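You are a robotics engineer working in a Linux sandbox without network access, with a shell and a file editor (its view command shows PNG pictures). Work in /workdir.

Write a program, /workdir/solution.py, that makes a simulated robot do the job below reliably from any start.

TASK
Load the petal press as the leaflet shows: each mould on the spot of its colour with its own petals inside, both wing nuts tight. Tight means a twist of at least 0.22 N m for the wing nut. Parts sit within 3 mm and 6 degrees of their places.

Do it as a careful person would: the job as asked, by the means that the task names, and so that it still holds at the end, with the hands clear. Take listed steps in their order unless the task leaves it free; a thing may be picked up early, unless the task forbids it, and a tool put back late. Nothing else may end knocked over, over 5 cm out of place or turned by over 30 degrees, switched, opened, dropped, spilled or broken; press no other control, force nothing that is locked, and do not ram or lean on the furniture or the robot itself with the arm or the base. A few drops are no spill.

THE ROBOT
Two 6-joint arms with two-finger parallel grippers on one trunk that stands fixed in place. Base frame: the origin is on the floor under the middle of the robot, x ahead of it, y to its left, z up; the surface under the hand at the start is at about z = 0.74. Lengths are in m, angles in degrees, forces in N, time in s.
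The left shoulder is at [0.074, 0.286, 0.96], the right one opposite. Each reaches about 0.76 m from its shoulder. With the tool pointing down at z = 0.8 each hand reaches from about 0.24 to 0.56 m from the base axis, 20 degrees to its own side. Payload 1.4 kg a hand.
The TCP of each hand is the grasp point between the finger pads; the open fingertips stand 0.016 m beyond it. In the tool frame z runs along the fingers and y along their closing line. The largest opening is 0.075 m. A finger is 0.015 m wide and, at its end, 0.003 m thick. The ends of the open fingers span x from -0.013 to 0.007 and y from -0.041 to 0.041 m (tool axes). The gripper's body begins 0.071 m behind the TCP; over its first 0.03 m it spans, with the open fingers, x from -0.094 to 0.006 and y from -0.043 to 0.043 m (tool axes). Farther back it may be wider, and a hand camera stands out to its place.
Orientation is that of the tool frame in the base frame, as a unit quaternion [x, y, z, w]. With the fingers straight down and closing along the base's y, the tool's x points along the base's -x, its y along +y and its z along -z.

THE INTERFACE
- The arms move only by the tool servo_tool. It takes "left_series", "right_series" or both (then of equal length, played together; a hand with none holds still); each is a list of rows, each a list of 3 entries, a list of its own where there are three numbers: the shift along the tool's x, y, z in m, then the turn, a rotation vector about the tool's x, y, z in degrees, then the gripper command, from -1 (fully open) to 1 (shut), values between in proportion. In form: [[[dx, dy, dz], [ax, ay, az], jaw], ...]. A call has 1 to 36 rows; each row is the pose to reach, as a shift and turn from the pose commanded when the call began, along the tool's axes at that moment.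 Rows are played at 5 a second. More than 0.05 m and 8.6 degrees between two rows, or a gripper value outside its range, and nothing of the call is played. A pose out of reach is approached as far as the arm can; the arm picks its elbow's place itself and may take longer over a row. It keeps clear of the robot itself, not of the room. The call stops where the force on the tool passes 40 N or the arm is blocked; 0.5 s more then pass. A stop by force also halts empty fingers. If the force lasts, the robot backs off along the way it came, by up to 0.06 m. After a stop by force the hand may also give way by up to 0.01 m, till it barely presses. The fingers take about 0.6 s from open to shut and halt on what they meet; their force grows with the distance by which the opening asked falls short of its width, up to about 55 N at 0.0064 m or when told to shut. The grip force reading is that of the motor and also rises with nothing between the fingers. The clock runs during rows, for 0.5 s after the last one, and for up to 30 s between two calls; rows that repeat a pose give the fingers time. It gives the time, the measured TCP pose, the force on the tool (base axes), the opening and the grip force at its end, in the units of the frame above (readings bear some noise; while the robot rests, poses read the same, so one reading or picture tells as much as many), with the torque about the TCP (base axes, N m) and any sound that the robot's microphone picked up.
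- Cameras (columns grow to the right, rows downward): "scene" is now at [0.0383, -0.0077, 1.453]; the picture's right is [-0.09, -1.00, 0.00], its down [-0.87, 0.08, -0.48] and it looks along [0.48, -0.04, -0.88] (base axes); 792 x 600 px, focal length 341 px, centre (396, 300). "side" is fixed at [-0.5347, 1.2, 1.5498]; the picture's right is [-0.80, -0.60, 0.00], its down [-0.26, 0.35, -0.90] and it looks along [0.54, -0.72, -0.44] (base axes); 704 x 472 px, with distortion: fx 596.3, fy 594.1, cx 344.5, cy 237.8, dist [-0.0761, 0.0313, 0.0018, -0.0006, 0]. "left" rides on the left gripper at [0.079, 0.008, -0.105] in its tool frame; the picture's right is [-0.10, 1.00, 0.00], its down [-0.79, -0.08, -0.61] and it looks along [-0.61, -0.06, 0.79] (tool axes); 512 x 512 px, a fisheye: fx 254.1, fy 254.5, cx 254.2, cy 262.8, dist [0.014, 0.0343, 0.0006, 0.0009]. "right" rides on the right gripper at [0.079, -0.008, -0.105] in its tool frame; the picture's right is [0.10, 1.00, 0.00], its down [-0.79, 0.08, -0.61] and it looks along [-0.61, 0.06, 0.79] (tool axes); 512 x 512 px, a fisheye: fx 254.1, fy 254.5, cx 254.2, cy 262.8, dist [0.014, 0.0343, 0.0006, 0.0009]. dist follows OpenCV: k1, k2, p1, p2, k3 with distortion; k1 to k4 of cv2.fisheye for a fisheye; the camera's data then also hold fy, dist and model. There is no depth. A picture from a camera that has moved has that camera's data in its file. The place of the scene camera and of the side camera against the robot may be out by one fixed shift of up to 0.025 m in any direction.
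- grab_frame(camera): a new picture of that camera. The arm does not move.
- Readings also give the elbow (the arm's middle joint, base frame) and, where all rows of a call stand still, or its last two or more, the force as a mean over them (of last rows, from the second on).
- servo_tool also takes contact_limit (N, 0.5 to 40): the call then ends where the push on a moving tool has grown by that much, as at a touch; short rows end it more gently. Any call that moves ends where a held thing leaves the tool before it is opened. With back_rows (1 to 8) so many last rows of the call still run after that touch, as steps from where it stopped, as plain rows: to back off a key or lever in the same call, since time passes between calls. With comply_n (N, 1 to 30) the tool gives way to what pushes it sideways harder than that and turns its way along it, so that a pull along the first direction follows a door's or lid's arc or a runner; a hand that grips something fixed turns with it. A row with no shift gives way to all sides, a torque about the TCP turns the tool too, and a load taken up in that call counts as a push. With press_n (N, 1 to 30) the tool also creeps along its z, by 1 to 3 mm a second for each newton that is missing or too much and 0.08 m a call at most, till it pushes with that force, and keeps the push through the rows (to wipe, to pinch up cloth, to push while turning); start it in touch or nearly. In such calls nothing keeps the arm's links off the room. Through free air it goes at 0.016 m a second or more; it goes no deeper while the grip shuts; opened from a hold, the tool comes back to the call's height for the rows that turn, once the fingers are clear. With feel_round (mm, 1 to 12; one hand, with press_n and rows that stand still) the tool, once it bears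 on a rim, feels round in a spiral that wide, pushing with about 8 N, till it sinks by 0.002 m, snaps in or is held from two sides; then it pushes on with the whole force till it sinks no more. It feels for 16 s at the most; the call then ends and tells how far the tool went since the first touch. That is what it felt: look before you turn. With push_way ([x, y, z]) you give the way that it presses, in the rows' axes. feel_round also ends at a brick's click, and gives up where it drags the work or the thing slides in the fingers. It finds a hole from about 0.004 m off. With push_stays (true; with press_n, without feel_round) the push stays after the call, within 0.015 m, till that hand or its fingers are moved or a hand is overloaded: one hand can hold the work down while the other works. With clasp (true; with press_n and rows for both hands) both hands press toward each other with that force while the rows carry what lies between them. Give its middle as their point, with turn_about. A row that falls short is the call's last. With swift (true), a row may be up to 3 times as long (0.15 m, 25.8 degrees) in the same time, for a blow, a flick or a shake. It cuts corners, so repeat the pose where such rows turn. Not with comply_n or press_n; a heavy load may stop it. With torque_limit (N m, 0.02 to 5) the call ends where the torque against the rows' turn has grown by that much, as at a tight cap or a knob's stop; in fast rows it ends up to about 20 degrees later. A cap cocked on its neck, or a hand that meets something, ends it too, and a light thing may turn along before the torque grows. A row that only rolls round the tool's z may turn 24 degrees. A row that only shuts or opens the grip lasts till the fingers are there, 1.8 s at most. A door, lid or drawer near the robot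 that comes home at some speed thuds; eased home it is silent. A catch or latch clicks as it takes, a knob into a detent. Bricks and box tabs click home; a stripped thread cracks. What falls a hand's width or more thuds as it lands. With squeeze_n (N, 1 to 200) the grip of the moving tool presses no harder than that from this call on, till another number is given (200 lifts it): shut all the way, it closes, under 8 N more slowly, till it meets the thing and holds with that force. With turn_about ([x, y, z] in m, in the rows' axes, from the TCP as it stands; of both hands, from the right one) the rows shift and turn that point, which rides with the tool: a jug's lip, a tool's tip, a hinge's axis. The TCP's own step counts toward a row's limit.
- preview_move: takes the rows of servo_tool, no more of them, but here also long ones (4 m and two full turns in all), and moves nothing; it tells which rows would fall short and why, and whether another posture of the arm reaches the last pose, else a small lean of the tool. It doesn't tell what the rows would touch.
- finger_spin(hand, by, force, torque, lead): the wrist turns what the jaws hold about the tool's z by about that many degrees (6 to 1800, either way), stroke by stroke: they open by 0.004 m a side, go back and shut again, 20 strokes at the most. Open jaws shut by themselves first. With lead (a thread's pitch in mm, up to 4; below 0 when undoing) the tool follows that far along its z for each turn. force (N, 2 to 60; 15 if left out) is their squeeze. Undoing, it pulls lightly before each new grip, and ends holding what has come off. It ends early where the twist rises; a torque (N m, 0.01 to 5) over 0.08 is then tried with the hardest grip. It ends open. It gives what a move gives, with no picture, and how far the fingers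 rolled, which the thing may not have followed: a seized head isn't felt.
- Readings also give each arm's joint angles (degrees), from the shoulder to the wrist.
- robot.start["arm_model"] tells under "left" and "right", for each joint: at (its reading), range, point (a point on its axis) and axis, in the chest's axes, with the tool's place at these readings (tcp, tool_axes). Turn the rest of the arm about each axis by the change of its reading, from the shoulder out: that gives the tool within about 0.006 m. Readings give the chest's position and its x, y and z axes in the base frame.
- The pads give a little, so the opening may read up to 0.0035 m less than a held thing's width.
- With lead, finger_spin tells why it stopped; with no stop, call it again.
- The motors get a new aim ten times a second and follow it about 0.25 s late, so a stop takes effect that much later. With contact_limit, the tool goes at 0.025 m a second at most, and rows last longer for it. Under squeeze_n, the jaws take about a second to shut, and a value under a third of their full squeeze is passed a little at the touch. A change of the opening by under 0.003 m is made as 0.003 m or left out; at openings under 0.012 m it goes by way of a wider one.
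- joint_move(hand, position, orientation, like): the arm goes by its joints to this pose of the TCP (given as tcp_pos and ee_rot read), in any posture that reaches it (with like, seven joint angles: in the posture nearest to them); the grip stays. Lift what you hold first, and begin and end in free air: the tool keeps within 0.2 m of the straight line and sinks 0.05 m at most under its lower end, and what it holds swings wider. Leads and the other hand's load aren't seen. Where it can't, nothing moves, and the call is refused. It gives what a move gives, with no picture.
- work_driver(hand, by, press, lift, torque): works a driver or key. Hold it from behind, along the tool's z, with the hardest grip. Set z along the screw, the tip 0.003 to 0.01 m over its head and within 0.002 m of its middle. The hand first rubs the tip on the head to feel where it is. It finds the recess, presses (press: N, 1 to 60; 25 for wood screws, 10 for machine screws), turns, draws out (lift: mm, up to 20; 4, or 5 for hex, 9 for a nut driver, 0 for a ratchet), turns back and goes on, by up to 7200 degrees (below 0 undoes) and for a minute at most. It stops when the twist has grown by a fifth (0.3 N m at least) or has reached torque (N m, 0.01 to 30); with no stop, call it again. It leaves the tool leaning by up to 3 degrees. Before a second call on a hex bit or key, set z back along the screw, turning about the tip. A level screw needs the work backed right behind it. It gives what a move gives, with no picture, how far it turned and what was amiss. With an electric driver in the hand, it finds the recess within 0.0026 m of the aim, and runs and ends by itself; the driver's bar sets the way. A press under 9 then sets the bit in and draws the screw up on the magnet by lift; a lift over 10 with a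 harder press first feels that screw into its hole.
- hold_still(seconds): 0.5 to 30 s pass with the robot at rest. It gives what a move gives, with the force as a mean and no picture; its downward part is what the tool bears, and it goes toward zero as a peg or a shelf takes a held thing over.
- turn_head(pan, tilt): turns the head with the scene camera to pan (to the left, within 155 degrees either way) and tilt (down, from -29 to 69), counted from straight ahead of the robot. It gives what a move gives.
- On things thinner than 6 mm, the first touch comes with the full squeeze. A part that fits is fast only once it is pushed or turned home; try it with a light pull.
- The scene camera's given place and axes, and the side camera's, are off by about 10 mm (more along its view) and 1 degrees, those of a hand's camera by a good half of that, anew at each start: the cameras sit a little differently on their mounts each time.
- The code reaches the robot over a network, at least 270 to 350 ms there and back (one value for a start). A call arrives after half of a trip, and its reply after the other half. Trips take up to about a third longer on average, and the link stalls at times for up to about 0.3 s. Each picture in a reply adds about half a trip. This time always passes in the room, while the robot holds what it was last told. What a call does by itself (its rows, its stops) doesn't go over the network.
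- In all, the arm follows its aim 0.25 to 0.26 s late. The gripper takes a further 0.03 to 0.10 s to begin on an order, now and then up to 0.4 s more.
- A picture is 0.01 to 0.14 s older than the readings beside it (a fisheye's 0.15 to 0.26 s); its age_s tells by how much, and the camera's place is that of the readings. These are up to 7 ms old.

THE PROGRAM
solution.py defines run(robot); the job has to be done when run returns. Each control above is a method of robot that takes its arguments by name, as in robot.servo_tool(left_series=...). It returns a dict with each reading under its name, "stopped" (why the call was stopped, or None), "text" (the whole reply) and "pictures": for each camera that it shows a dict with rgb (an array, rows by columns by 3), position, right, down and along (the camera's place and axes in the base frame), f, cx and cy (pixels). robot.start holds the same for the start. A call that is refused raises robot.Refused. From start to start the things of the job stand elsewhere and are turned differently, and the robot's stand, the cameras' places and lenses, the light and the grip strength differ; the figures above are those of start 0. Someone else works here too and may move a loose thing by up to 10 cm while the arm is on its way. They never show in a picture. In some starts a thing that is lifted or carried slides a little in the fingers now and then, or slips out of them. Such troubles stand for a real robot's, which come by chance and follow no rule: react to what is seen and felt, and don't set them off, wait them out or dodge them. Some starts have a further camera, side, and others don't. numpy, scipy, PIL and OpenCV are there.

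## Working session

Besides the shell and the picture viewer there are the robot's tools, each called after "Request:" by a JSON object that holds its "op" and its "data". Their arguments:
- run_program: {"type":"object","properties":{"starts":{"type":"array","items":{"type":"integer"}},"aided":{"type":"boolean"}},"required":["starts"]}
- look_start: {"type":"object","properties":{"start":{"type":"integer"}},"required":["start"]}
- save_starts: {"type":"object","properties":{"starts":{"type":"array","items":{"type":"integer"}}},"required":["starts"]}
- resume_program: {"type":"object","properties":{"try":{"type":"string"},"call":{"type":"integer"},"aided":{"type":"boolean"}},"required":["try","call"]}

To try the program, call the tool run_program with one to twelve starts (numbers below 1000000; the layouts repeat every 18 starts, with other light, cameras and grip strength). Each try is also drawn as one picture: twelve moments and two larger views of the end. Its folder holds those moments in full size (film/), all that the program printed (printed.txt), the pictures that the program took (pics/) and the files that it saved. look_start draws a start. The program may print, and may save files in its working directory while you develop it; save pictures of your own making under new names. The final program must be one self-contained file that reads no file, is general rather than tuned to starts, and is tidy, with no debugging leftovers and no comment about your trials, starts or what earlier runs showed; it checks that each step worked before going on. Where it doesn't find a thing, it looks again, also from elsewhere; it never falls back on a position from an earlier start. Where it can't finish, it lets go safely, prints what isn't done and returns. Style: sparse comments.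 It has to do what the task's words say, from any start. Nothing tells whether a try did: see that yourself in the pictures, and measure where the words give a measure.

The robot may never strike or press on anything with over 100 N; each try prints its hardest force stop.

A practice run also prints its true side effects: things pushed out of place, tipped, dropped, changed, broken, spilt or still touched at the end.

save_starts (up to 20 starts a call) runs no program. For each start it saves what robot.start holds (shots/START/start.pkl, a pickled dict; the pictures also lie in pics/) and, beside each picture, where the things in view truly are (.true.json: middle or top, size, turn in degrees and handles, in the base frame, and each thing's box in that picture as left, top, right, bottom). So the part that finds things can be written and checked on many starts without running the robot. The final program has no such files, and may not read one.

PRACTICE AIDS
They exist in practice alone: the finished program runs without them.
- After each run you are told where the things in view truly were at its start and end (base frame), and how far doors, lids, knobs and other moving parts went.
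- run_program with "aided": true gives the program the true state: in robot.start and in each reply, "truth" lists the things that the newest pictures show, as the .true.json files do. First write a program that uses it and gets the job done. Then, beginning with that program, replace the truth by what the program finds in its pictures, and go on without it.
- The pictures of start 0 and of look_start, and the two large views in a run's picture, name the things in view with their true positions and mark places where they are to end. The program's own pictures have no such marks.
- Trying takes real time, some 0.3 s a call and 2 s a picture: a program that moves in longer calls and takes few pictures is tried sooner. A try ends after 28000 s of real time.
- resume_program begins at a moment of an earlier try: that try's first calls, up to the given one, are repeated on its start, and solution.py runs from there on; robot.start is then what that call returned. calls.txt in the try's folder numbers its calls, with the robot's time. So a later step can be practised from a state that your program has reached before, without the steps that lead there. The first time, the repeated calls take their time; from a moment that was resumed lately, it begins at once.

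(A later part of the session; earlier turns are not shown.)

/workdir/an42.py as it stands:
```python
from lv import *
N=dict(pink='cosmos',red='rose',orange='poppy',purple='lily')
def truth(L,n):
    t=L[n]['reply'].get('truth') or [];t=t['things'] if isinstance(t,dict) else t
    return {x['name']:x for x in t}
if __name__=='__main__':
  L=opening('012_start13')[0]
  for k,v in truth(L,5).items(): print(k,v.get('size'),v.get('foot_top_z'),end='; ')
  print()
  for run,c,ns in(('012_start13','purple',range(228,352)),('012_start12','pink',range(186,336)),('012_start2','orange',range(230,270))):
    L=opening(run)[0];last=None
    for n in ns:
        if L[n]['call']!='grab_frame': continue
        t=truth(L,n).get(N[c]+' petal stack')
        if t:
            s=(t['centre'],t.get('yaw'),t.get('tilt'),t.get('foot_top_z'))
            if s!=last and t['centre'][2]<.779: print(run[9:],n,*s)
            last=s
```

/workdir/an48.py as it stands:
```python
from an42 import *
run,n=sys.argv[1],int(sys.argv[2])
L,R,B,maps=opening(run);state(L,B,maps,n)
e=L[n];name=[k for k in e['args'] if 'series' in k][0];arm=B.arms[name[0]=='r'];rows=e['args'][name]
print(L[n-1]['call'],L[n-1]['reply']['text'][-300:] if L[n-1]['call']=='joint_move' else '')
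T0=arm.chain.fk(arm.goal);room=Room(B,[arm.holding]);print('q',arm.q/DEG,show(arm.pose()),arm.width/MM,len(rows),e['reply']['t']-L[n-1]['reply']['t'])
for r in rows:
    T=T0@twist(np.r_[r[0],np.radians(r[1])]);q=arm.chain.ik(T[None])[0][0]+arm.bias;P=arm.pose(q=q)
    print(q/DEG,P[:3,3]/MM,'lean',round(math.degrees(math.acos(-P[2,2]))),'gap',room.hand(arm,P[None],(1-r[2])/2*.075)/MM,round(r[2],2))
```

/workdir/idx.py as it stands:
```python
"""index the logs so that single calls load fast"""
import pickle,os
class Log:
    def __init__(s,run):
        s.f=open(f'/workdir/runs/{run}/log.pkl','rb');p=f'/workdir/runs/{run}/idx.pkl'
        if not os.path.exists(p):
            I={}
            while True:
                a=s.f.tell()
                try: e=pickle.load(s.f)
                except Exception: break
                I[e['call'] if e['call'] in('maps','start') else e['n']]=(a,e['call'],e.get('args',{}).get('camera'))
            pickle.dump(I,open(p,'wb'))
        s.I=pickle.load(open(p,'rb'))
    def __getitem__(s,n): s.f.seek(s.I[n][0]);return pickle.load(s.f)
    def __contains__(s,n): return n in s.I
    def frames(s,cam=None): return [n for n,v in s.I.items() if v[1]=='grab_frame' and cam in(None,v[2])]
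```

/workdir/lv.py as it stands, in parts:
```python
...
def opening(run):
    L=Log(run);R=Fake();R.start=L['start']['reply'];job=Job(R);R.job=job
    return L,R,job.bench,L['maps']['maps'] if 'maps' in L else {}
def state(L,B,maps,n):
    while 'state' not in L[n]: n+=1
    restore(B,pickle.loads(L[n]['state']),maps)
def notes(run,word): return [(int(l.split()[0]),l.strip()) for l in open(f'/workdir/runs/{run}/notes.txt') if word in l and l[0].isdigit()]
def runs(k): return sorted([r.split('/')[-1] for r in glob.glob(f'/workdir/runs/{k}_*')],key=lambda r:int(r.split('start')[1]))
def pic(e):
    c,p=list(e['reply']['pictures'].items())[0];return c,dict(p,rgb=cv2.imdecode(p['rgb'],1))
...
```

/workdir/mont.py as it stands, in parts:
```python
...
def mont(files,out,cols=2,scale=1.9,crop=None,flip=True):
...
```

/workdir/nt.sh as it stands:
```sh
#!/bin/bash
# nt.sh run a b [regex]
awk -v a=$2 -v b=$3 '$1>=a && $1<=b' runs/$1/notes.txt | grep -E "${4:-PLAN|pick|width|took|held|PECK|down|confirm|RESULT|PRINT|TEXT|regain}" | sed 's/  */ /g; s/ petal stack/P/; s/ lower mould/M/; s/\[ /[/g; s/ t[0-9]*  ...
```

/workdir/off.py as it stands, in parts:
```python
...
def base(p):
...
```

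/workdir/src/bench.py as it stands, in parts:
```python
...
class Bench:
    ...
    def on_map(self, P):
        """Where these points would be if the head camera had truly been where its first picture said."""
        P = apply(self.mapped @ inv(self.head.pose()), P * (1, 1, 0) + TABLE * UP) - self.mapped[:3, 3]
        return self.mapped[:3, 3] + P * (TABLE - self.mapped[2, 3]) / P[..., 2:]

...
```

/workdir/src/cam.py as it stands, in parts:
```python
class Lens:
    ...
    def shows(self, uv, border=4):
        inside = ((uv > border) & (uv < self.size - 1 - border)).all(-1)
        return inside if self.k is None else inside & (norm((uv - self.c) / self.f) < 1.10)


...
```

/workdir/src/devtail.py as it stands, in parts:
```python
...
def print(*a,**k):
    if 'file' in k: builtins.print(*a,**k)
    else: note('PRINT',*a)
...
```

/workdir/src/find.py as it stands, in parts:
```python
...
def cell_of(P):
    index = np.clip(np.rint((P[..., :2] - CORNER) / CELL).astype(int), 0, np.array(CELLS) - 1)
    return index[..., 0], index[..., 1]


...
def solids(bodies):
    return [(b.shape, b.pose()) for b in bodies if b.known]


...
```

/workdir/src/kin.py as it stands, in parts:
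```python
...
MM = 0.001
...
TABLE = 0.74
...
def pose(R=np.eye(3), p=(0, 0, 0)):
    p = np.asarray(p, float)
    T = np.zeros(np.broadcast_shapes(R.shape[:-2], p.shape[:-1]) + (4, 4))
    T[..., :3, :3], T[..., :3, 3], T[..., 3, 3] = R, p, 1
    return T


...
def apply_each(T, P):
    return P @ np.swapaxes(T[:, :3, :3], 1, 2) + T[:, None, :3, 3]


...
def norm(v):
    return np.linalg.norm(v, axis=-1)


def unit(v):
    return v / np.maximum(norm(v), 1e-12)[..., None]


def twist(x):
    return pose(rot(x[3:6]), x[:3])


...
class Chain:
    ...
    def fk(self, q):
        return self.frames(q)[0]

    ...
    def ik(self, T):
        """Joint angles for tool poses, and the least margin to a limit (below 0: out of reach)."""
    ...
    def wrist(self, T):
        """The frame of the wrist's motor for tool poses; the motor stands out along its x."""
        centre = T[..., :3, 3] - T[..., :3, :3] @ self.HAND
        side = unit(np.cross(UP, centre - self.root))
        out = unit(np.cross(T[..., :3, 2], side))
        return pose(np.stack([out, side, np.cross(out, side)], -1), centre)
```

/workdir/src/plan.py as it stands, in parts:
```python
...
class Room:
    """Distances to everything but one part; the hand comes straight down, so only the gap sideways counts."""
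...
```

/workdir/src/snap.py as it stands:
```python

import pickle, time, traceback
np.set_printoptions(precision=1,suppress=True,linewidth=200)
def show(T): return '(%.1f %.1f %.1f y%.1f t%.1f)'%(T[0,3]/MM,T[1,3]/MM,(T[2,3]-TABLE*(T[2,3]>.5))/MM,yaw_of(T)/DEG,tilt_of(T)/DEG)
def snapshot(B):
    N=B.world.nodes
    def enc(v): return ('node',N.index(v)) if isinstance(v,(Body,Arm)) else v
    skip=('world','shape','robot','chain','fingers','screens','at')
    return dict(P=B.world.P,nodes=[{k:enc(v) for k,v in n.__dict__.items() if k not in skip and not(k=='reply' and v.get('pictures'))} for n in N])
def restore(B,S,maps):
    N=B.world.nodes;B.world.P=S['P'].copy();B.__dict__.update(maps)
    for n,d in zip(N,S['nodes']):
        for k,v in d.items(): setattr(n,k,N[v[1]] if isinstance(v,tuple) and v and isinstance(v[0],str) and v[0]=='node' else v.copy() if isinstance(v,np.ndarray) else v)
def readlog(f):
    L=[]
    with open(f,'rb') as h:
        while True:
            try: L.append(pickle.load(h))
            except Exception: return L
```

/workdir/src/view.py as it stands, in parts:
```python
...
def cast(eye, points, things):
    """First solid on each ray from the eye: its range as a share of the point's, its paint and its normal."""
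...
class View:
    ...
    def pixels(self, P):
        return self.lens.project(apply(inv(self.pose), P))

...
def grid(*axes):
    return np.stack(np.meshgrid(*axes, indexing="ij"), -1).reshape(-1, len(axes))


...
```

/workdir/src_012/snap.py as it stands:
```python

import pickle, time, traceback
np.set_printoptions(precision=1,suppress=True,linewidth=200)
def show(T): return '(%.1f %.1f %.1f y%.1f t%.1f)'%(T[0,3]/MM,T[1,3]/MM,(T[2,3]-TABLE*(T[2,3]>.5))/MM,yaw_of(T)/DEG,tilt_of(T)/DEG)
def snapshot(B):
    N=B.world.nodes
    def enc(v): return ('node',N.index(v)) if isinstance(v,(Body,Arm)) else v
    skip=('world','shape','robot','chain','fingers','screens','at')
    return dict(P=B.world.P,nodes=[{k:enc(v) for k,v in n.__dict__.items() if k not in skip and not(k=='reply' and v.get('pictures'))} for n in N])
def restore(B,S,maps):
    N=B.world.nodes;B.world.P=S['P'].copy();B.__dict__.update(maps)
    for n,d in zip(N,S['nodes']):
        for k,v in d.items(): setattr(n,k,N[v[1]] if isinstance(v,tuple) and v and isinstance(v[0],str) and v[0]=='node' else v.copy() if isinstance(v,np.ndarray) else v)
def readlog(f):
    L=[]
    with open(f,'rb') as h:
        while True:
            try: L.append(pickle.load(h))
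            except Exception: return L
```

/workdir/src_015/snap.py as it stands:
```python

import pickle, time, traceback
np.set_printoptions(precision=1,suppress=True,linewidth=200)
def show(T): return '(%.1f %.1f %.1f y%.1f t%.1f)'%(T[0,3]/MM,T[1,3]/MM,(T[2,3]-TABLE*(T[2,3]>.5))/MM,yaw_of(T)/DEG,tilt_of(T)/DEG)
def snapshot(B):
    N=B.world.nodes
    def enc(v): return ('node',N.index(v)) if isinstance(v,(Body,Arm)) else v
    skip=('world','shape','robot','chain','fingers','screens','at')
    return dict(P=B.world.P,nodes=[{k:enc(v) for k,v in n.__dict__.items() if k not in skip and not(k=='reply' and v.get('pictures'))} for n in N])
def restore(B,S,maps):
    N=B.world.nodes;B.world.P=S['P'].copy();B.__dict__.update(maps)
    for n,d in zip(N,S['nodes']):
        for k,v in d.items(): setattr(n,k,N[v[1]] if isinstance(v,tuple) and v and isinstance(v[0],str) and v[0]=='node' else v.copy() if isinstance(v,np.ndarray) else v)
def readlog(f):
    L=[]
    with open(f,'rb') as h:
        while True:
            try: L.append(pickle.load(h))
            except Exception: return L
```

```bash
cd /workdir && grep -H "leant on\|out of reach" runs/01[2-5]*/notes.txt | cut -c1-260; ./nt.sh 015_start20 435 470 'PLAN|pick|took|held|TEXT|PRINT|PECK|seek|width' 170 | grep -v "stops so far: 1, the hardest at 40 N'\]"; ./nt.sh 015_start20 530 565 'PLAN|pick|took|held|TEXT|PRINT|PECK|seek|width' 170| grep -v "stops so far: 1, the hardest at 40 N'\]"; ./nt.sh 015_start31 91 110 'PLAN|pick|took|held|TEXT|PRINT|PECK|seek|width' 170;  ./nt.sh 009_start17 820 840 'PLAN|pick|took|held|TEXT|PRINT|PECK|seek|width' 170
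```

```text
runs/015_start19/notes.txt:510 t1231 TEXT servo_tool ['right hand out of reach, approached as far as the arm can: row 2 (row 2: joint 4 at its end (1 is at the shoulder); short by 0.004 m and 2.0 degrees)']
runs/015_start22/notes.txt:509 t1280 TEXT servo_tool ['the right forearm leant on something, up to 5 N']
441 PLAN yellow lid right 0 54.0 1.8 True (404.5 16.3 0.0 y-29.4 t0.0) (554.5 -144.5 34.9 y-90.7 t0.1)
448 pick yellow lid off [0.5 -0.3 -0.3] [0.1 0. -0.2] support 0.88
449 width 53.0 54.0 34.1
450 took yellow lid [-0.3 0.4 18.7] 0.96
452 TEXT servo_tool ['stopped in row 4 (right hand): the held thing left the tool; the commanded pose is now the measured one']
452 PRINT the right arm stopped in row 4 (right hand): the held thing left the tool; the commanded pose is now the measured one
455 seek yellow lid 0.76 (416.6 -5.5 0.0 y-38.3 t0.0)
457 PLAN yellow lid right 15 54.0 3.3 True (416.6 -5.4 -0.0 y-37.3 t0.0) (554.6 -144.4 34.9 y-90.7 t0.1)
464 pick yellow lid off [-0.8 -1.9 -1.5] [0.4 -0.3 -0.4] support 0.93
467 pick yellow lid off [-0.5 2. 1.8] [-0.3 -0. -0. ] support 0.95
470 pick yellow lid off [0.2 1.6 2.1] [-0.3 -0.2 0.1] support 0.93
533 PECK blue lid 2 5.59 [-0.1 -0.7 2. ] [0.4 -0.1 0.3] 0.87 [-6.9 0.4 20.6]
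537 PLAN teal lid left 34 54.0 8.7 False (644.0 372.6 0.0 y-27.5 t0.0) (400.0 0.0 0.0 y-30.0 t0.0)
544 pick teal lid off [3.4 0. 3.8] [-0.1 0.1 -0.3] support 0.93
547 pick teal lid off [0.1 -1.7 1.3] [0.3 0.1 -0. ] support 0.94
548 width 52.7 54.0 34.7
549 took teal lid [9.3 -0.3 21.9] 0.86
551 TEXT servo_tool ['stopped in row 5 (left hand): the held thing left the tool; the commanded pose is now the measured one']
551 PRINT the left arm stopped in row 5 (left hand): the held thing left the tool; the commanded pose is now the measured one
554 seek teal lid 0.79 (600.8 312.8 0.0 y-28.6 t0.0)
554 PLAN teal lid left -10 44.0 6.9 False (600.8 312.8 0.0 y-28.6 t0.0) (400.0 0.0 0.0 y-30.0 t0.0)
560 pick teal lid off [-0. -1.7 1.8] [0.2 0. -0.4] support 0.91
563 pick teal lid off [1.1 2.9 -3.2] [-0.5 0.2 0.1] support 0.92
91 PLAN tealM left 22 54.0 7.4 False (593.4 339.2 0.0 y-180.0 t0.0) (520.0 280.0 0.0 y90.0 t0.0)
97 pick tealM off [0.5 1.4 1.4] [-0.2 -0. -0. ] support 0.91
100 pick tealM off [-0.1 0.1 0.7] [-0.1 -0. -0.1] support 0.84
101 width 52.9 54.0 38.4
102 took tealM [6.3 -0.1 24.3] 0.84
103 TEXT servo_tool ['stopped in row 6 (left hand): the held thing left the tool; the commanded pose is now the measured one']
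103 PRINT the left arm stopped in row 6 (left hand): the held thing left the tool; the commanded pose is now the measured one
107 seek tealM 0.77 (587.3 338.7 0.0 y-178.6 t0.0)
107 PLAN tealM left 22 54.0 9.3 False (587.3 338.7 0.0 y-178.6 t0.0) (520.0 280.0 0.0 y90.0 t0.0)
820 TEXT servo_tool ['hardest press of base, trunk or arm so far: 41 N', 'stops so far: 13']
821 PRINT sleeve 2 lies differently
822 TEXT servo_tool ['hardest press of base, trunk or arm so far: 41 N', 'stops so far: 13']
823 PLAN clamp bar right 0 32.0 1.2 True (294.0 -193.7 -0.2 y99.7 t0.7) (397.9 -181.0 49.6 y89.2 t0.2)
824 TEXT servo_tool ['hardest press of base, trunk or arm so far: 41 N', 'stops so far: 13']
826 TEXT servo_tool ['hardest press of base, trunk or arm so far: 41 N', 'stops so far: 13']
827 TEXT servo_tool ['hardest press of base, trunk or arm so far: 41 N', 'stops so far: 13']
828 pick clamp bar off [-0.1 2.8 -1.8] [0.1 0. -0.1] support 1.0
829 TEXT servo_tool ['hardest press of base, trunk or arm so far: 41 N', 'stops so far: 13']
830 TEXT servo_tool ['hardest press of base, trunk or arm so far: 41 N', 'stops so far: 13']
831 pick clamp bar off [-0.8 0.6 -0.1] [-0.1 0.1 -0.2] support 1.0
832 TEXT servo_tool ['hardest press of base, trunk or arm so far: 41 N', 'stops so far: 13']
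832 width 31.4 32.0 56.1
833 took clamp bar [-21.2 0.3 18.9] 0.96
834 TEXT servo_tool ['hardest press of base, trunk or arm so far: 41 N', 'stops so far: 13', 'stopped in row 6 (right hand): the held thing left the tool; the commanded p
834 PRINT the right arm stopped: stopped in row 6 (right hand): the held thing left the tool; the commanded pose is now the measured one
835 TEXT servo_tool ['hardest press of base, trunk or arm so far: 41 N', 'stops so far: 13']
836 TEXT joint_move ['hardest press of base, trunk or arm so far: 41 N', 'stops so far: 13']
838 TEXT servo_tool ['hardest press of base, trunk or arm so far: 41 N', 'stops so far: 13']
839 seek clamp bar 0.93 (300.2 -192.5 0.0 y-81.0 t0.0)
839 seek orange petals 0.0 None
839 seek sleeve 2 0.67 (335.3 -36.7 0.0 y0.0 t0.0)
839 PLAN clamp bar right 0 32.0 1.2 True (299.5 -192.5 0.0 y98.8 t0.0) (398.0 -181.0 49.6 y89.2 t0.2)
840 TEXT servo_tool ['hardest press of base, trunk or arm so far: 41 N', 'stops so far: 13']
```

```bash
cd /workdir && ./nt.sh 015_start22 490 512 'PLAN|pick|took|held|TEXT|PRINT|seek' 170; python an48.py 015_start22 509 | cut -c1-120 | head -24; grep -h "leant on" runs/*/notes.txt | grep -o "the [a-z]* [a-z ]* leant on [a-z ]*, up to [0-9]* N" | sort | uniq -c; grep -l "leant on" runs/*/notes.txt;  python lv.py 015_start22 4 883 c=200,120,700,420 s=2
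```

```text
498 PLAN washer 1 right 0 23.2 1.4 True (413.3 -351.8 0.0 y-74.5 t0.0) (401.8 -233.0 64.0 y60.5 t0.2)
501 seek nut 2 0.89 (423.2 -434.7 0.0 y-6.8 t0.0)
504 pick washer 1 off [0.5 1. 4.4] [0.2 0.1 -0.1] support 0.52
507 pick washer 1 off [1.6 -1.4 4.4] [0.3 0.2 -0.2] support 0.47
509 TEXT servo_tool ['the right forearm leant on something, up to 5 N']
510 pick washer 1 off [0.4 0.7 1.3] [-0.1 -0.1 -0.2] support 0.58
512 took washer 1 [-1.2 0.9 17.8] 0.77
servo_tool 
q [-13.6  38.  106.   34.1   1.2  59.1] (411.6 -349.7 25.9 y29.9 t179.6) 43.1 12 3.400000000000091
[-12.8  39.8 104.8  35.    2.3  59.8] [ 410.5 -348.1  758.7] lean 2 gap [6.7] -0.15
[-13.7  37.3 107.1  32.1   0.1  58.2] [ 414.8 -348.8  767.1] lean 2 gap [17.6] -0.15
[-12.8  40.4 105.   34.3   2.3  59.8] [ 410.4 -348.1  754.7] lean 2 gap [-50.] -0.15
[-13.7  37.9 107.3  31.4   0.1  58.2] [ 414.9 -348.8  763.1] lean 2 gap [17.6] -0.15
[-12.8  41.  105.1  33.6   2.3  59.8] [ 410.4 -348.1  750.6] lean 2 gap [-50.2] -0.15
[-13.7  38.4 107.4  30.6   0.1  58.2] [ 414.9 -348.8  759.1] lean 2 gap [7.] -0.15
[-12.8  41.2 105.2  33.2   2.3  59.8] [ 410.3 -348.1  748.6] lean 2 gap [-50.2] -0.15
[-13.7  38.6 107.2  30.8   0.3  58.3] [ 414.6 -348.7  758.5] lean 1 gap [7.4] -0.15
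[-13.   40.9 105.5  32.9   2.1  59.6] [ 410.9 -348.2  749.9] lean 2 gap [-50.2] -0.15
[-13.6  39.  107.   31.1   0.6  58.5] [ 414.1 -348.7  757.1] lean 1 gap [8.] -0.15
[-13.1  40.5 105.7  32.6   1.8  59.4] [ 411.5 -348.3  751.2] lean 1 gap [-50.2] -0.15
[-13.3  39.8 106.3  31.9   1.2  59. ] [ 412.7 -348.4  753.8] lean 0 gap [-50.] -0.15
      3 the left forearm leant on something, up to 10 N
      1 the left forearm leant on something, up to 11 N
      1 the left forearm leant on something, up to 12 N
      1 the left forearm leant on something, up to 13 N
      1 the left forearm leant on something, up to 14 N
      1 the left forearm leant on something, up to 15 N
      2 the left forearm leant on something, up to 16 N
      4 the left forearm leant on something, up to 17 N
      1 the left forearm leant on something, up to 18 N
      2 the left forearm leant on something, up to 19 N
      2 the left forearm leant on something, up to 20 N
      2 the left forearm leant on something, up to 21 N
      1 the left forearm leant on something, up to 22 N
      2 the left forearm leant on something, up to 23 N
      2 the left forearm leant on something, up to 24 N
      2 the left forearm leant on something, up to 25 N
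      2 the left forearm leant on something, up to 26 N
      2 the left forearm leant on something, up to 27 N
      4 the left forearm leant on something, up to 28 N
      3 the left forearm leant on something, up to 29 N
      2 the left forearm leant on something, up to 30 N
      1 the left forearm leant on something, up to 31 N
      1 the left forearm leant on something, up to 32 N
      4 the left forearm leant on something, up to 33 N
      2 the left forearm leant on something, up to 34 N
      3 the left forearm leant on something, up to 35 N
      1 the left forearm leant on something, up to 36 N
      1 the left forearm leant on something, up to 38 N
      3 the left forearm leant on something, up to 39 N
     10 the left forearm leant on something, up to 4 N
      3 the left forearm leant on something, up to 40 N
      9 the left forearm leant on something, up to 41 N
      1 the left forearm leant on something, up to 42 N
      2 the left forearm leant on something, up to 43 N
      1 the left forearm leant on something, up to 45 N
      7 the left forearm leant on something, up to 46 N
      2 the left forearm leant on something, up to 47 N
     12 the left forearm leant on something, up to 5 N
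     10 the left forearm leant on something, up to 6 N
      6 the left forearm leant on something, up to 7 N
      5 the left forearm leant on something, up to 8 N
      1 the left forearm leant on something, up to 9 N
      2 the right forearm leant on something, up to 10 N
      1 the right forearm leant on something, up to 11 N
      6 the right forearm leant on something, up to 12 N
      1 the right forearm leant on something, up to 13 N
      1 the right forearm leant on something, up to 14 N
      5 the right forearm leant on something, up to 15 N
      2 the right forearm leant on something, up to 16 N
      1 the right forearm leant on something, up to 17 N
      4 the right forearm leant on something, up to 18 N
      2 the right forearm leant on something, up to 19 N
      2 the right forearm leant on something, up to 21 N
      4 the right forearm leant on something, up to 22 N
      1 the right forearm leant on something, up to 23 N
      2 the right forearm leant on something, up to 25 N
      4 the right forearm leant on something, up to 26 N
      1 the right forearm leant on something, up to 27 N
      1 the right forearm leant on something, up to 28 N
      4 the right forearm leant on something, up to 29 N
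      1 the right forearm leant on something, up to 30 N
      2 the right forearm leant on something, up to 31 N
      4 the right forearm leant on something, up to 32 N
      2 the right forearm leant on something, up to 33 N
      3 the right forearm leant on something, up to 34 N
      1 the right forearm leant on something, up to 36 N
      1 the right forearm leant on something, up to 37 N
      3 the right forearm leant on something, up to 38 N
      2 the right forearm leant on something, up to 40 N
      1 the right forearm leant on something, up to 41 N
      1 the right forearm leant on something, up to 42 N
      6 the right forearm leant on something, up to 5 N
      5 the right forearm leant on something, up to 6 N
      3 the right forearm leant on something, up to 7 N
      3 the right forearm leant on something, up to 8 N
      1 the right forearm leant on something, up to 9 N
runs/007_start9/notes.txt
runs/009_start0/notes.txt
runs/009_start10/notes.txt
runs/009_start14/notes.txt
runs/009_start15/notes.txt
runs/009_start17/notes.txt
runs/009_start3/notes.txt
runs/009_start8/notes.txt
runs/015_start22/notes.txt
```

View /workdir/a.png

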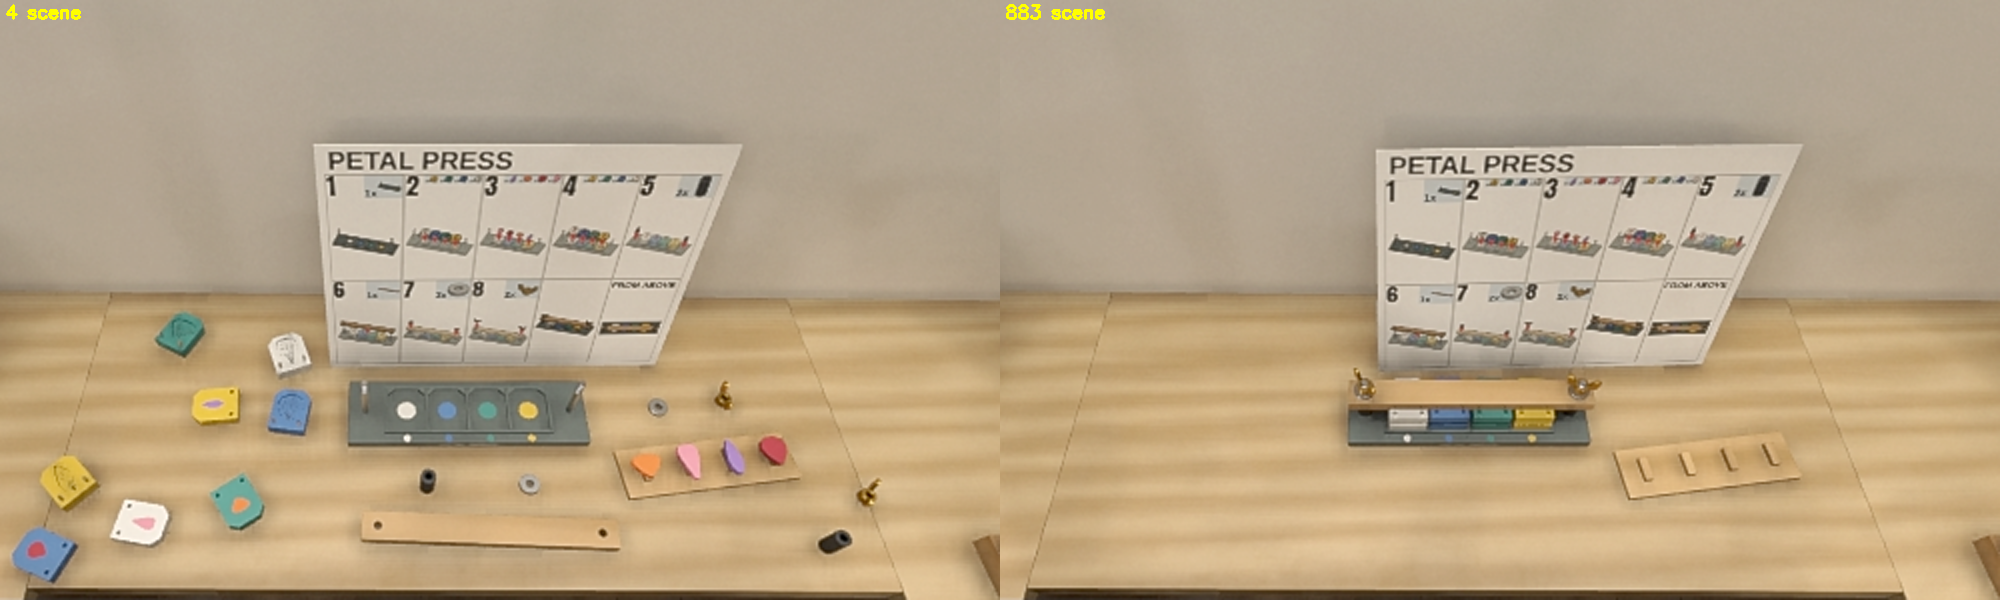

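```bash
cd /workdir && cat > ends.py <<'E'
"""ends.py NNN : last head picture of each try, with the first one's edges in red where they differ"""
from lv import *
ims=[]
for run in runs(sys.argv[1]):
    fs=sorted(glob.glob(f'runs/{run}/pics/*scene*.png'),key=lambda f:int(f.split('/')[-1].split('_')[0]))
    if os.path.exists(f'runs/{run}/log.pkl'):
        L=opening(run)[0];ns=[n for n,l in notes(run,'track head')];a,b=(pic(L[n])[1]['rgb'][:,:,::-1] for n in(ns[0],ns[-1]))
    else: a,b=cv2.imread(fs[1]),cv2.imread(fs[-1])
    d=abs(cv2.GaussianBlur(a.astype('f4')-b,(0,0),1)).max(-1)>14
    m=b.copy();m[d]=m[d]*.6+np.array((0,0,100));m=np.ascontiguousarray(m[130:450]);cv2.putText(m,run[4:],(5,25),0,.8,(0,0,255),2);ims.append(m)
mont(ims,'a.png',2,1,flip=False)
E
python ends.py 015; ls runs/015_start22/pics | wc -l; ls runs/015_start22/pics | grep scene
```

```text
600
000_scene.json
000_scene.png
005_scene.json
005_scene.png
058_scene.json
058_scene.png
951_scene.json
951_scene.png
```

View /workdir/a.png

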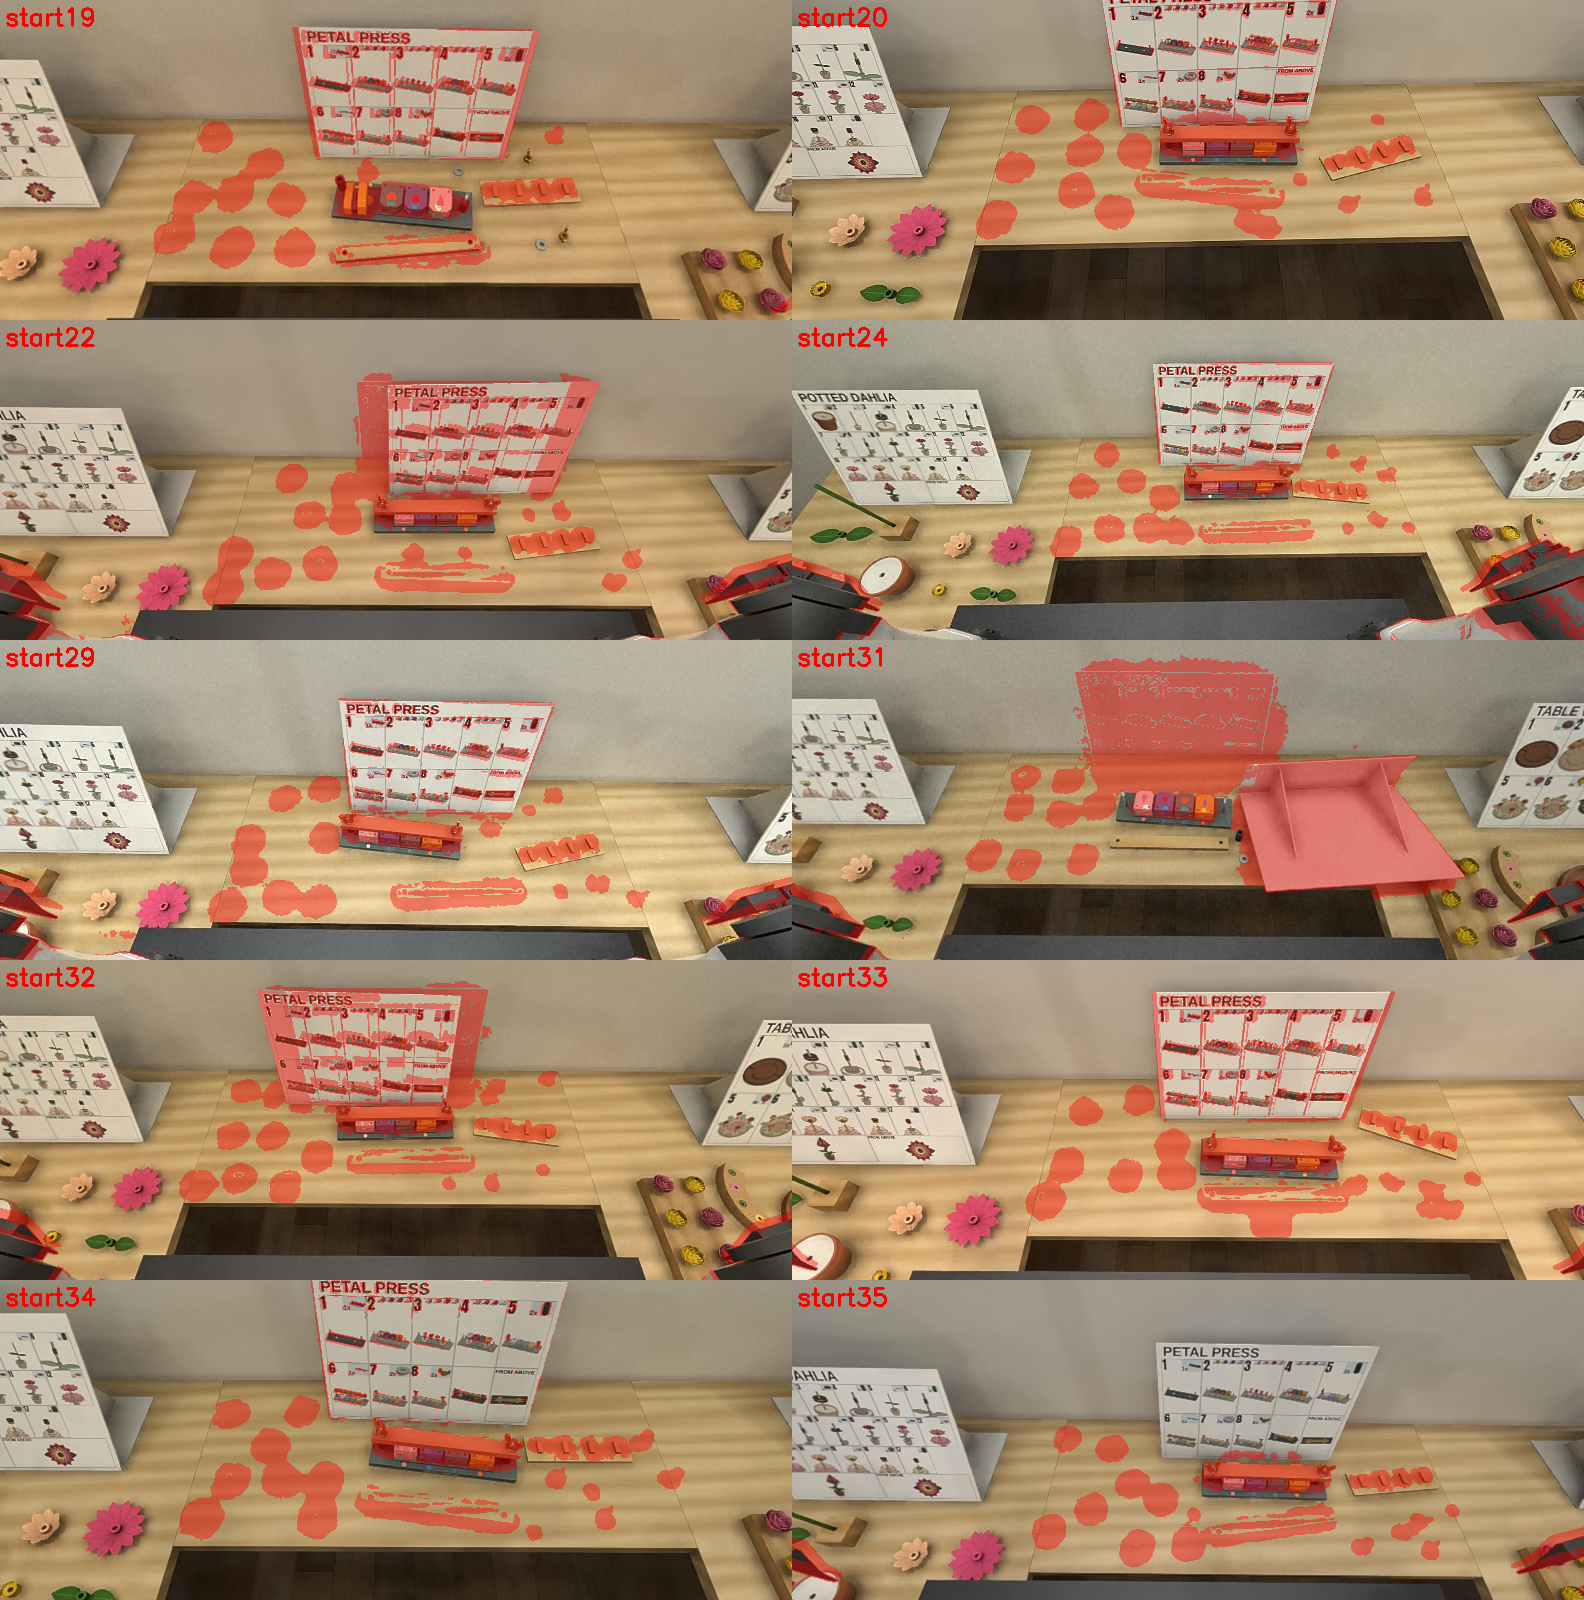

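```bash
cd /workdir && cat > leaf.py <<'E'
"""leaf.py NNN|run : shifts of the leaflet seen in hand pictures, and the model's least gap in the calls between"""
from an42 import *
def foot(B):
    F=[];yb=B.base.pose()[1,3]
    for y in np.arange(yb-.4,yb+.4,.004):
        P=np.c_[np.arange(.4,.66,.002),np.full(130,y),np.full(130,TABLE)];d=B.from_tall[cell_of(B.on_map(P))]
        if (d<=0).any(): F.append(P[d<=0][0])
    F=np.array(F);F=F[F[:,0]<np.percentile(F[:,0],15)+.012];yc=F[:,1].mean();k,x0=np.polyfit(F[:,1]-yc,F[:,0],1);return x0-.004,yc,k,np.ptp(F[:,1])
def poses(L,B,maps,n):
    e=L[n]
    if e['call']!='servo_tool': return None,[]
    state(L,B,maps,n);name=[k for k in e['args'] if 'series' in k][0];arm=B.arms[name[0]=='r'];T0=arm.chain.fk(arm.goal)
    Q=arm.chain.ik(np.array([T0@twist(np.r_[r[0],np.radians(r[1])]) for r in e['args'][name]]))[0]+arm.bias
    Q=np.r_[Q[:1],(Q[1:]+Q[:-1])/2,Q[-1:]]
    return arm,np.array([arm.pose(q=q) for q in Q])
def least(L,B,maps,n,x0,yc,k):
    arm,T=poses(L,B,maps,n)
    if arm is None: return (999,)
    P=Room.POINTS+(arm.width/2*Room.SIDES)[:,None]*(0,1,0);Q=np.concatenate([apply_each(T,P),apply_each(arm.chain.wrist(T),Room.WRIST[:,:3])],1);r=np.r_[Room.RADII,Room.WRIST[:,3]];P=np.r_[P,Room.WRIST[:,:3]+1]
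    h=Q[...,2]-TABLE;d=np.stack([(x0+k*(Q[...,1]-yc)+.25*h-Q[...,0])*.97,abs(Q[...,1]-yc)-.21,h-.29],-1)
    g=np.where(d.max(-1)>0,norm(np.maximum(d,0)),d.max(-1))-r;i,j=np.unravel_index(g.argmin(),g.shape)
    return round(g[i,j]/MM),n,'row %d/%d'%(i,len(T)),str(P[j]/MM),'y%d h%d'%((Q[i,j,1]-yc)/MM,h[i,j]/MM),arm.name
if __name__=='__main__':
 for run in sum(((runs(a) if len(a)==3 else [a]) for a in sys.argv[1:]),[]):
    L,R,B,maps=opening(run);state(L,B,maps,250);x0,yc,k,w=foot(B);print(run,round(x0/MM),round(yc/MM),round(w/MM))
    ys,zs=np.arange(-.2,.2,.002),np.arange(.004,.2,.002);G=grid(ys,zs);sh=(len(ys),-1)
    def pts(d): return np.c_[x0+d[0]+k*G[:,0]+.25*G[:,1],yc+d[1]+G[:,0],TABLE+G[:,1]]
    def rect(v,g,d):
        u=v.pixels(pts(d)).astype('f4');m=np.log(10+cv2.remap(g,u[:,0].reshape(sh),u[:,1].reshape(sh),1));return cv2.GaussianBlur(m,(0,0),1.2)-cv2.GaussianBlur(m,(0,0),5)
    n0=notes(run,'track head')[0][0];c,p=pic(L[n0]);v=View(p);v.pose=B.head.pose();ref=rect(v,p['rgb'].mean(-1).astype('f4'),(0,0));cur=np.zeros(2);last=n0
    for n in sorted({n for n,l in notes(run,'t camera')}):
        if n+1 not in L: continue
        state(L,B,maps,n+1);c,p=pic(L[n]);v=View(p);a=B.arms[c=='right'];v.pose=a.camera.pose();P=pts(cur);g=p['rgb'].mean(-1).astype('f4')
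        ok=v.lens.shows(v.pixels(P))&(cast(v.pose[:3,3],P,[(s,nd.pose()) for s,nd in a.screens]+solids([B.base,B.bar]))[0]>.99)
        ok&=unit(P-v.pose[:3,3])@(.97,0,-.24)>.25
        ok=cv2.erode(ok.reshape(sh).astype('uint8'),np.ones((9,9)))>0
        if ok.sum()<2000: continue
        def score(dx):
            m=rect(v,g,cur+(dx,0))*ok;r=cv2.matchTemplate(np.pad(ref,((40,40),(0,0))),m,cv2.TM_CCORR)[:,0];i=r.argmax()
            return r[i]/np.sqrt((m**2).sum()*((np.roll(ref,40-i,0)*ok)**2).sum()),dx,(40-i)*.002
        s,dx,dy=max(score(dx) for dx in(-.008,-.004,0,.004,.008,.014))
        if s<.55: continue
        if abs(dy)>.005 or abs(dx)>.007:
            print('  ',last,n,'moved',round(dx/MM),round(dy/MM),'corr %.2f'%s,'|',*min(least(L,B,maps,m,x0+cur[0],yc+cur[1],k) for m in range(last,n)),flush=True);cur+=(dx,dy)
        last=n
E
(timeout 560 python leaf.py 015_start19 015_start22 015_start24 015_start29 > o1.txt 2>&1 &); timeout 560 python leaf.py 015_start32 015_start33 015_start34 015_start20 > o2.txt 2>&1; cat o1.txt o2.txt | cut -c1-150 | head -80
```

```text
015_start19 528 -31 420
   35 52 moved 4 -6 corr 0.79 | -4 51 row 4/28 [1092.  981.  981.] y206 h285 left
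   72 74 moved -4 -6 corr 0.95 | 78 73 row 0/15 [1092. 1019.  981.] y-47 h187 left
   154 156 moved 0 6 corr 0.90 | 79 155 row 1/13 [1092.  981.  981.] y46 h219 right
   167 173 moved 8 6 corr 0.73 | 62 170 row 0/14 [1092.  981.  981.] y5 h203 right
   173 175 moved -8 -8 corr 0.96 | 76 174 row 4/24 [1092.  981.  981.] y26 h244 right
   241 248 moved 0 -8 corr 0.92 | 67 242 row 0/23 [1092.  981.  981.] y-16 h247 right
   253 256 moved 4 8 corr 0.77 | 39 255 row 8/30 [1092. 1019.  981.] y215 h242 left
   290 301 moved -8 0 corr 0.97 | 66 292 row 0/31 [1092. 1019.  981.] y140 h239 left
015_start22 471 -150 420
   63 100 moved -4 -68 corr 0.91 | 2 77 row 4/22 [-79.9  57.8 -64. ] y202 h252 left
   117 120 moved -8 6 corr 0.79 | 3 119 row 14/26 [1092.  981.  981.] y-3 h199 right
   131 134 moved -8 -2 corr 0.78 | 6 133 row 0/28 [1092.  981.  981.] y-10 h241 right
   139 142 moved 14 2 corr 0.72 | -24 141 row 12/24 [1092.  981.  981.] y46 h221 right
   151 154 moved -8 2 corr 0.70 | 8 153 row 0/24 [1092.  981.  981.] y64 h253 right
   154 157 moved -4 -8 corr 0.86 | 68 156 row 11/13 [-86.  38. -78.] y-211 h129 right
   159 162 moved 8 6 corr 0.92 | -3 161 row 16/28 [1092.  981.  981.] y170 h231 right
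   207 210 moved 4 8 corr 0.84 | 5 209 row 0/25 [1092.  981.  981.] y123 h260 right
   215 218 moved 0 -8 corr 0.91 | 7 217 row 14/26 [1092.  981.  981.] y213 h231 right
   584 587 moved 8 2 corr 0.91 | -14 585 row 12/13 [1092.  981.  981.] y9 h241 right
   647 650 moved -8 -4 corr 0.85 | 19 648 row 0/7 [-86.  38. -78.] y-191 h136 right
   891 905 moved 8 6 corr 0.85 | 22 893 row 23/24 [1092. 1019.  981.] y186 h237 left
015_start24 568 -146 416
   202 205 moved 4 6 corr 0.97 | 57 203 row 1/13 [-79.9  54.8 -64. ] y-250 h113 right
   210 213 moved -4 -6 corr 0.92 | 5 212 row 12/24 [1092.  981.  981.] y-85 h223 right
   586 589 moved 8 0 corr 0.95 | 0 588 row 1/23 [1092.  981.  981.] y-141 h292 right
   597 600 moved -8 -4 corr 0.90 | 11 599 row 7/31 [-86. -38. -78.] y-210 h277 right
   615 619 moved 8 0 corr 0.84 | 25 617 row 17/18 [1092.  981.  981.] y-134 h244 right
015_start29 468 -115 420
   4 6 moved 8 8 corr 0.89 | 103 5 row 18/30 [1092.  981.  981.] y30 h341 right
   10 13 moved 0 -8 corr 0.94 | 120 11 row 1/24 [-79.9 -51.3 -64. ] y62 h211 right
   60 98 moved -8 4 corr 0.85 | 9 62 row 14/37 [1092. 1019.  981.] y134 h287 left
   121 135 moved -4 -10 corr 0.82 | -3 123 row 7/31 [-79.9  63.9 -64. ] y196 h278 left
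   135 137 moved -4 6 corr 0.86 | 8 136 row 1/13 [1092. 1019.  981.] y152 h217 left
   142 146 moved -8 -6 corr 0.85 | 17 143 row 0/28 [1092. 1019.  981.] y144 h254 left
   148 151 moved 8 4 corr 0.89 | 19 150 row 7/19 [1092. 1019.  981.] y-210 h228 right
   151 154 moved 4 6 corr 0.92 | 21 153 row 0/12 [1092. 1019.  981.] y-211 h200 right
   156 159 moved -8 -10 corr 0.84 | 0 158 row 13/25 [1092.  981.  981.] y90 h217 right
   175 178 moved 4 8 corr 0.84 | 69 176 row 1/13 [-79.9  54.7 -64. ] y-257 h115 right
   183 186 moved -4 -10 corr 0.78 | 4 185 row 6/27 [1092.  981.  981.] y-153 h226 right
   195 198 moved 4 6 corr 0.88 | 8 197 row 1/26 [1092.  981.  981.] y67 h246 right
   198 201 moved 4 8 corr 0.89 | 55 200 row 0/12 [-86.  38. -78.] y-224 h134 right
   201 203 moved 4 6 corr 0.88 | 62 202 row 0/6 [-86.  38. -78.] y-233 h132 right
   203 206 moved -4 -22 corr 0.80 | 19 205 row 6/30 [1092.  981.  981.] y-116 h248 right
   219 222 moved -4 8 corr 0.86 | -4 221 row 12/31 [1092. 1019.  981.] y-210 h252 right
   534 554 moved 14 -6 corr 0.85 | -1 538 row 0/5 [-79.9 -60.3 -64. ] y-192 h120 right
   554 581 moved -8 2 corr 0.80 | -3 565 row 13/15 [1092. 1019.  981.] y144 h235 left
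   772 791 moved 8 4 corr 0.79 | 33 774 row 0/10 [1092.  981.  981.] y-16 h235 right
015_start32 583 13 416
   162 165 moved 4 6 corr 0.95 | 16 164 row 0/11 [1092. 1019.  981.] y-212 h205 right
   185 193 moved -4 -6 corr 0.89 | 51 192 row 26/28 [-86. -38. -78.] y-39 h171 right
   571 588 moved -8 54 corr 0.81 | 1 573 row 5/23 [-86.  38. -78.] y-215 h271 right
   593 608 moved -8 -2 corr 0.75 | 12 607 row 9/21 [1092. 1019.  981.] y-11 h255 left
   628 632 moved -8 0 corr 0.82 | 8 630 row 10/11 [1092.  981.  981.] y-179 h243 right
   632 635 moved 0 -80 corr 0.74 | -2 634 row 0/9 [1092.  981.  981.] y-180 h242 right
   635 639 moved 4 64 corr 0.65 | -1 636 row 0/6 [1092.  981.  981.] y-105 h249 right
   639 642 moved 0 20 corr 0.65 | 1 641 row 0/9 [1092.  981.  981.] y-164 h242 right
   737 741 moved 8 2 corr 0.68 | 12 738 row 0/9 [1092.  981.  981.] y-185 h277 right
015_start33 516 -157 420
   221 235 moved 0 6 corr 0.87 | -1 234 row 5/28 [1092. 1019.  981.] y-205 h287 right
   314 318 moved -4 10 corr 0.93 | 63 315 row 0/25 [1092.  981.  981.] y80 h255 right
   318 329 moved 4 -10 corr 0.91 | 60 328 row 7/28 [1092. 1019.  981.] y189 h239 left
   640 643 moved 4 6 corr 0.61 | 37 642 row 8/10 [  92.  -16. -100.] y28 h169 right
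   643 647 moved 0 -6 corr 0.92 | 42 644 row 0/6 [  92.  -16. -100.] y23 h167 right
   647 650 moved 0 6 corr 0.67 | 40 649 row 6/9 [  92.  -16. -100.] y28 h167 right
   653 657 moved 0 -6 corr 0.92 | 42 654 row 0/6 [  92.  -16. -100.] y23 h167 right
015_start34 555 -139 268
   38 41 moved 0 6 corr 0.95 | -1 40 row 5/30 [1092. 1019.  981.] y203 h239 left
   47 50 moved 4 -12 corr 0.94 | 99 49 row 6/9 [-79.9 -68.8 -64. ] y302 h89 left
   52 79 moved -4 8 corr 0.95 | 38 78 row 11/23 [1092.  981.  981.] y31 h221 right
   175 179 moved -4 -6 corr 0.86 | 19 176 row 0/26 [1092. 1019.  981.] y153 h221 left
   207 210 moved 4 6 corr 0.96 | -10 209 row 11/26 [1092. 1019.  981.] y-185 h238 right
   436 440 moved 4 -8 corr 0.89 | 38 437 row 0/25 [1092.  981.  981.] y36 h235 right
   451 454 moved -8 22 corr 0.65 | 86 452 row 0/7 [-79.9 -52.7 -64. ] y299 h129 left
   454 459 moved -8 18 corr 0.61 | 227 456 row 5/12 [-86.  38. -78.] y404 h130 left
   459 473 moved 14 -36 corr 0.75 | 7 472 row 14/26 [1092. 1019.  981.] y101 h217 left
   902 915 moved -4 6 corr 0.90 | 28 904 row 23/24 [1092. 1019.  981.] y144 h238 left
015_start20 620 -48 420
   203 206 moved 4 8 corr 0.94 | 100 204 row 1/13 [-79.9  55.  -64. ] y-281 h121 right
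   208 211 moved -4 -8 corr 0.92 | 24 210 row 13/25 [1092.  981.  981.] y-91 h233 right
```

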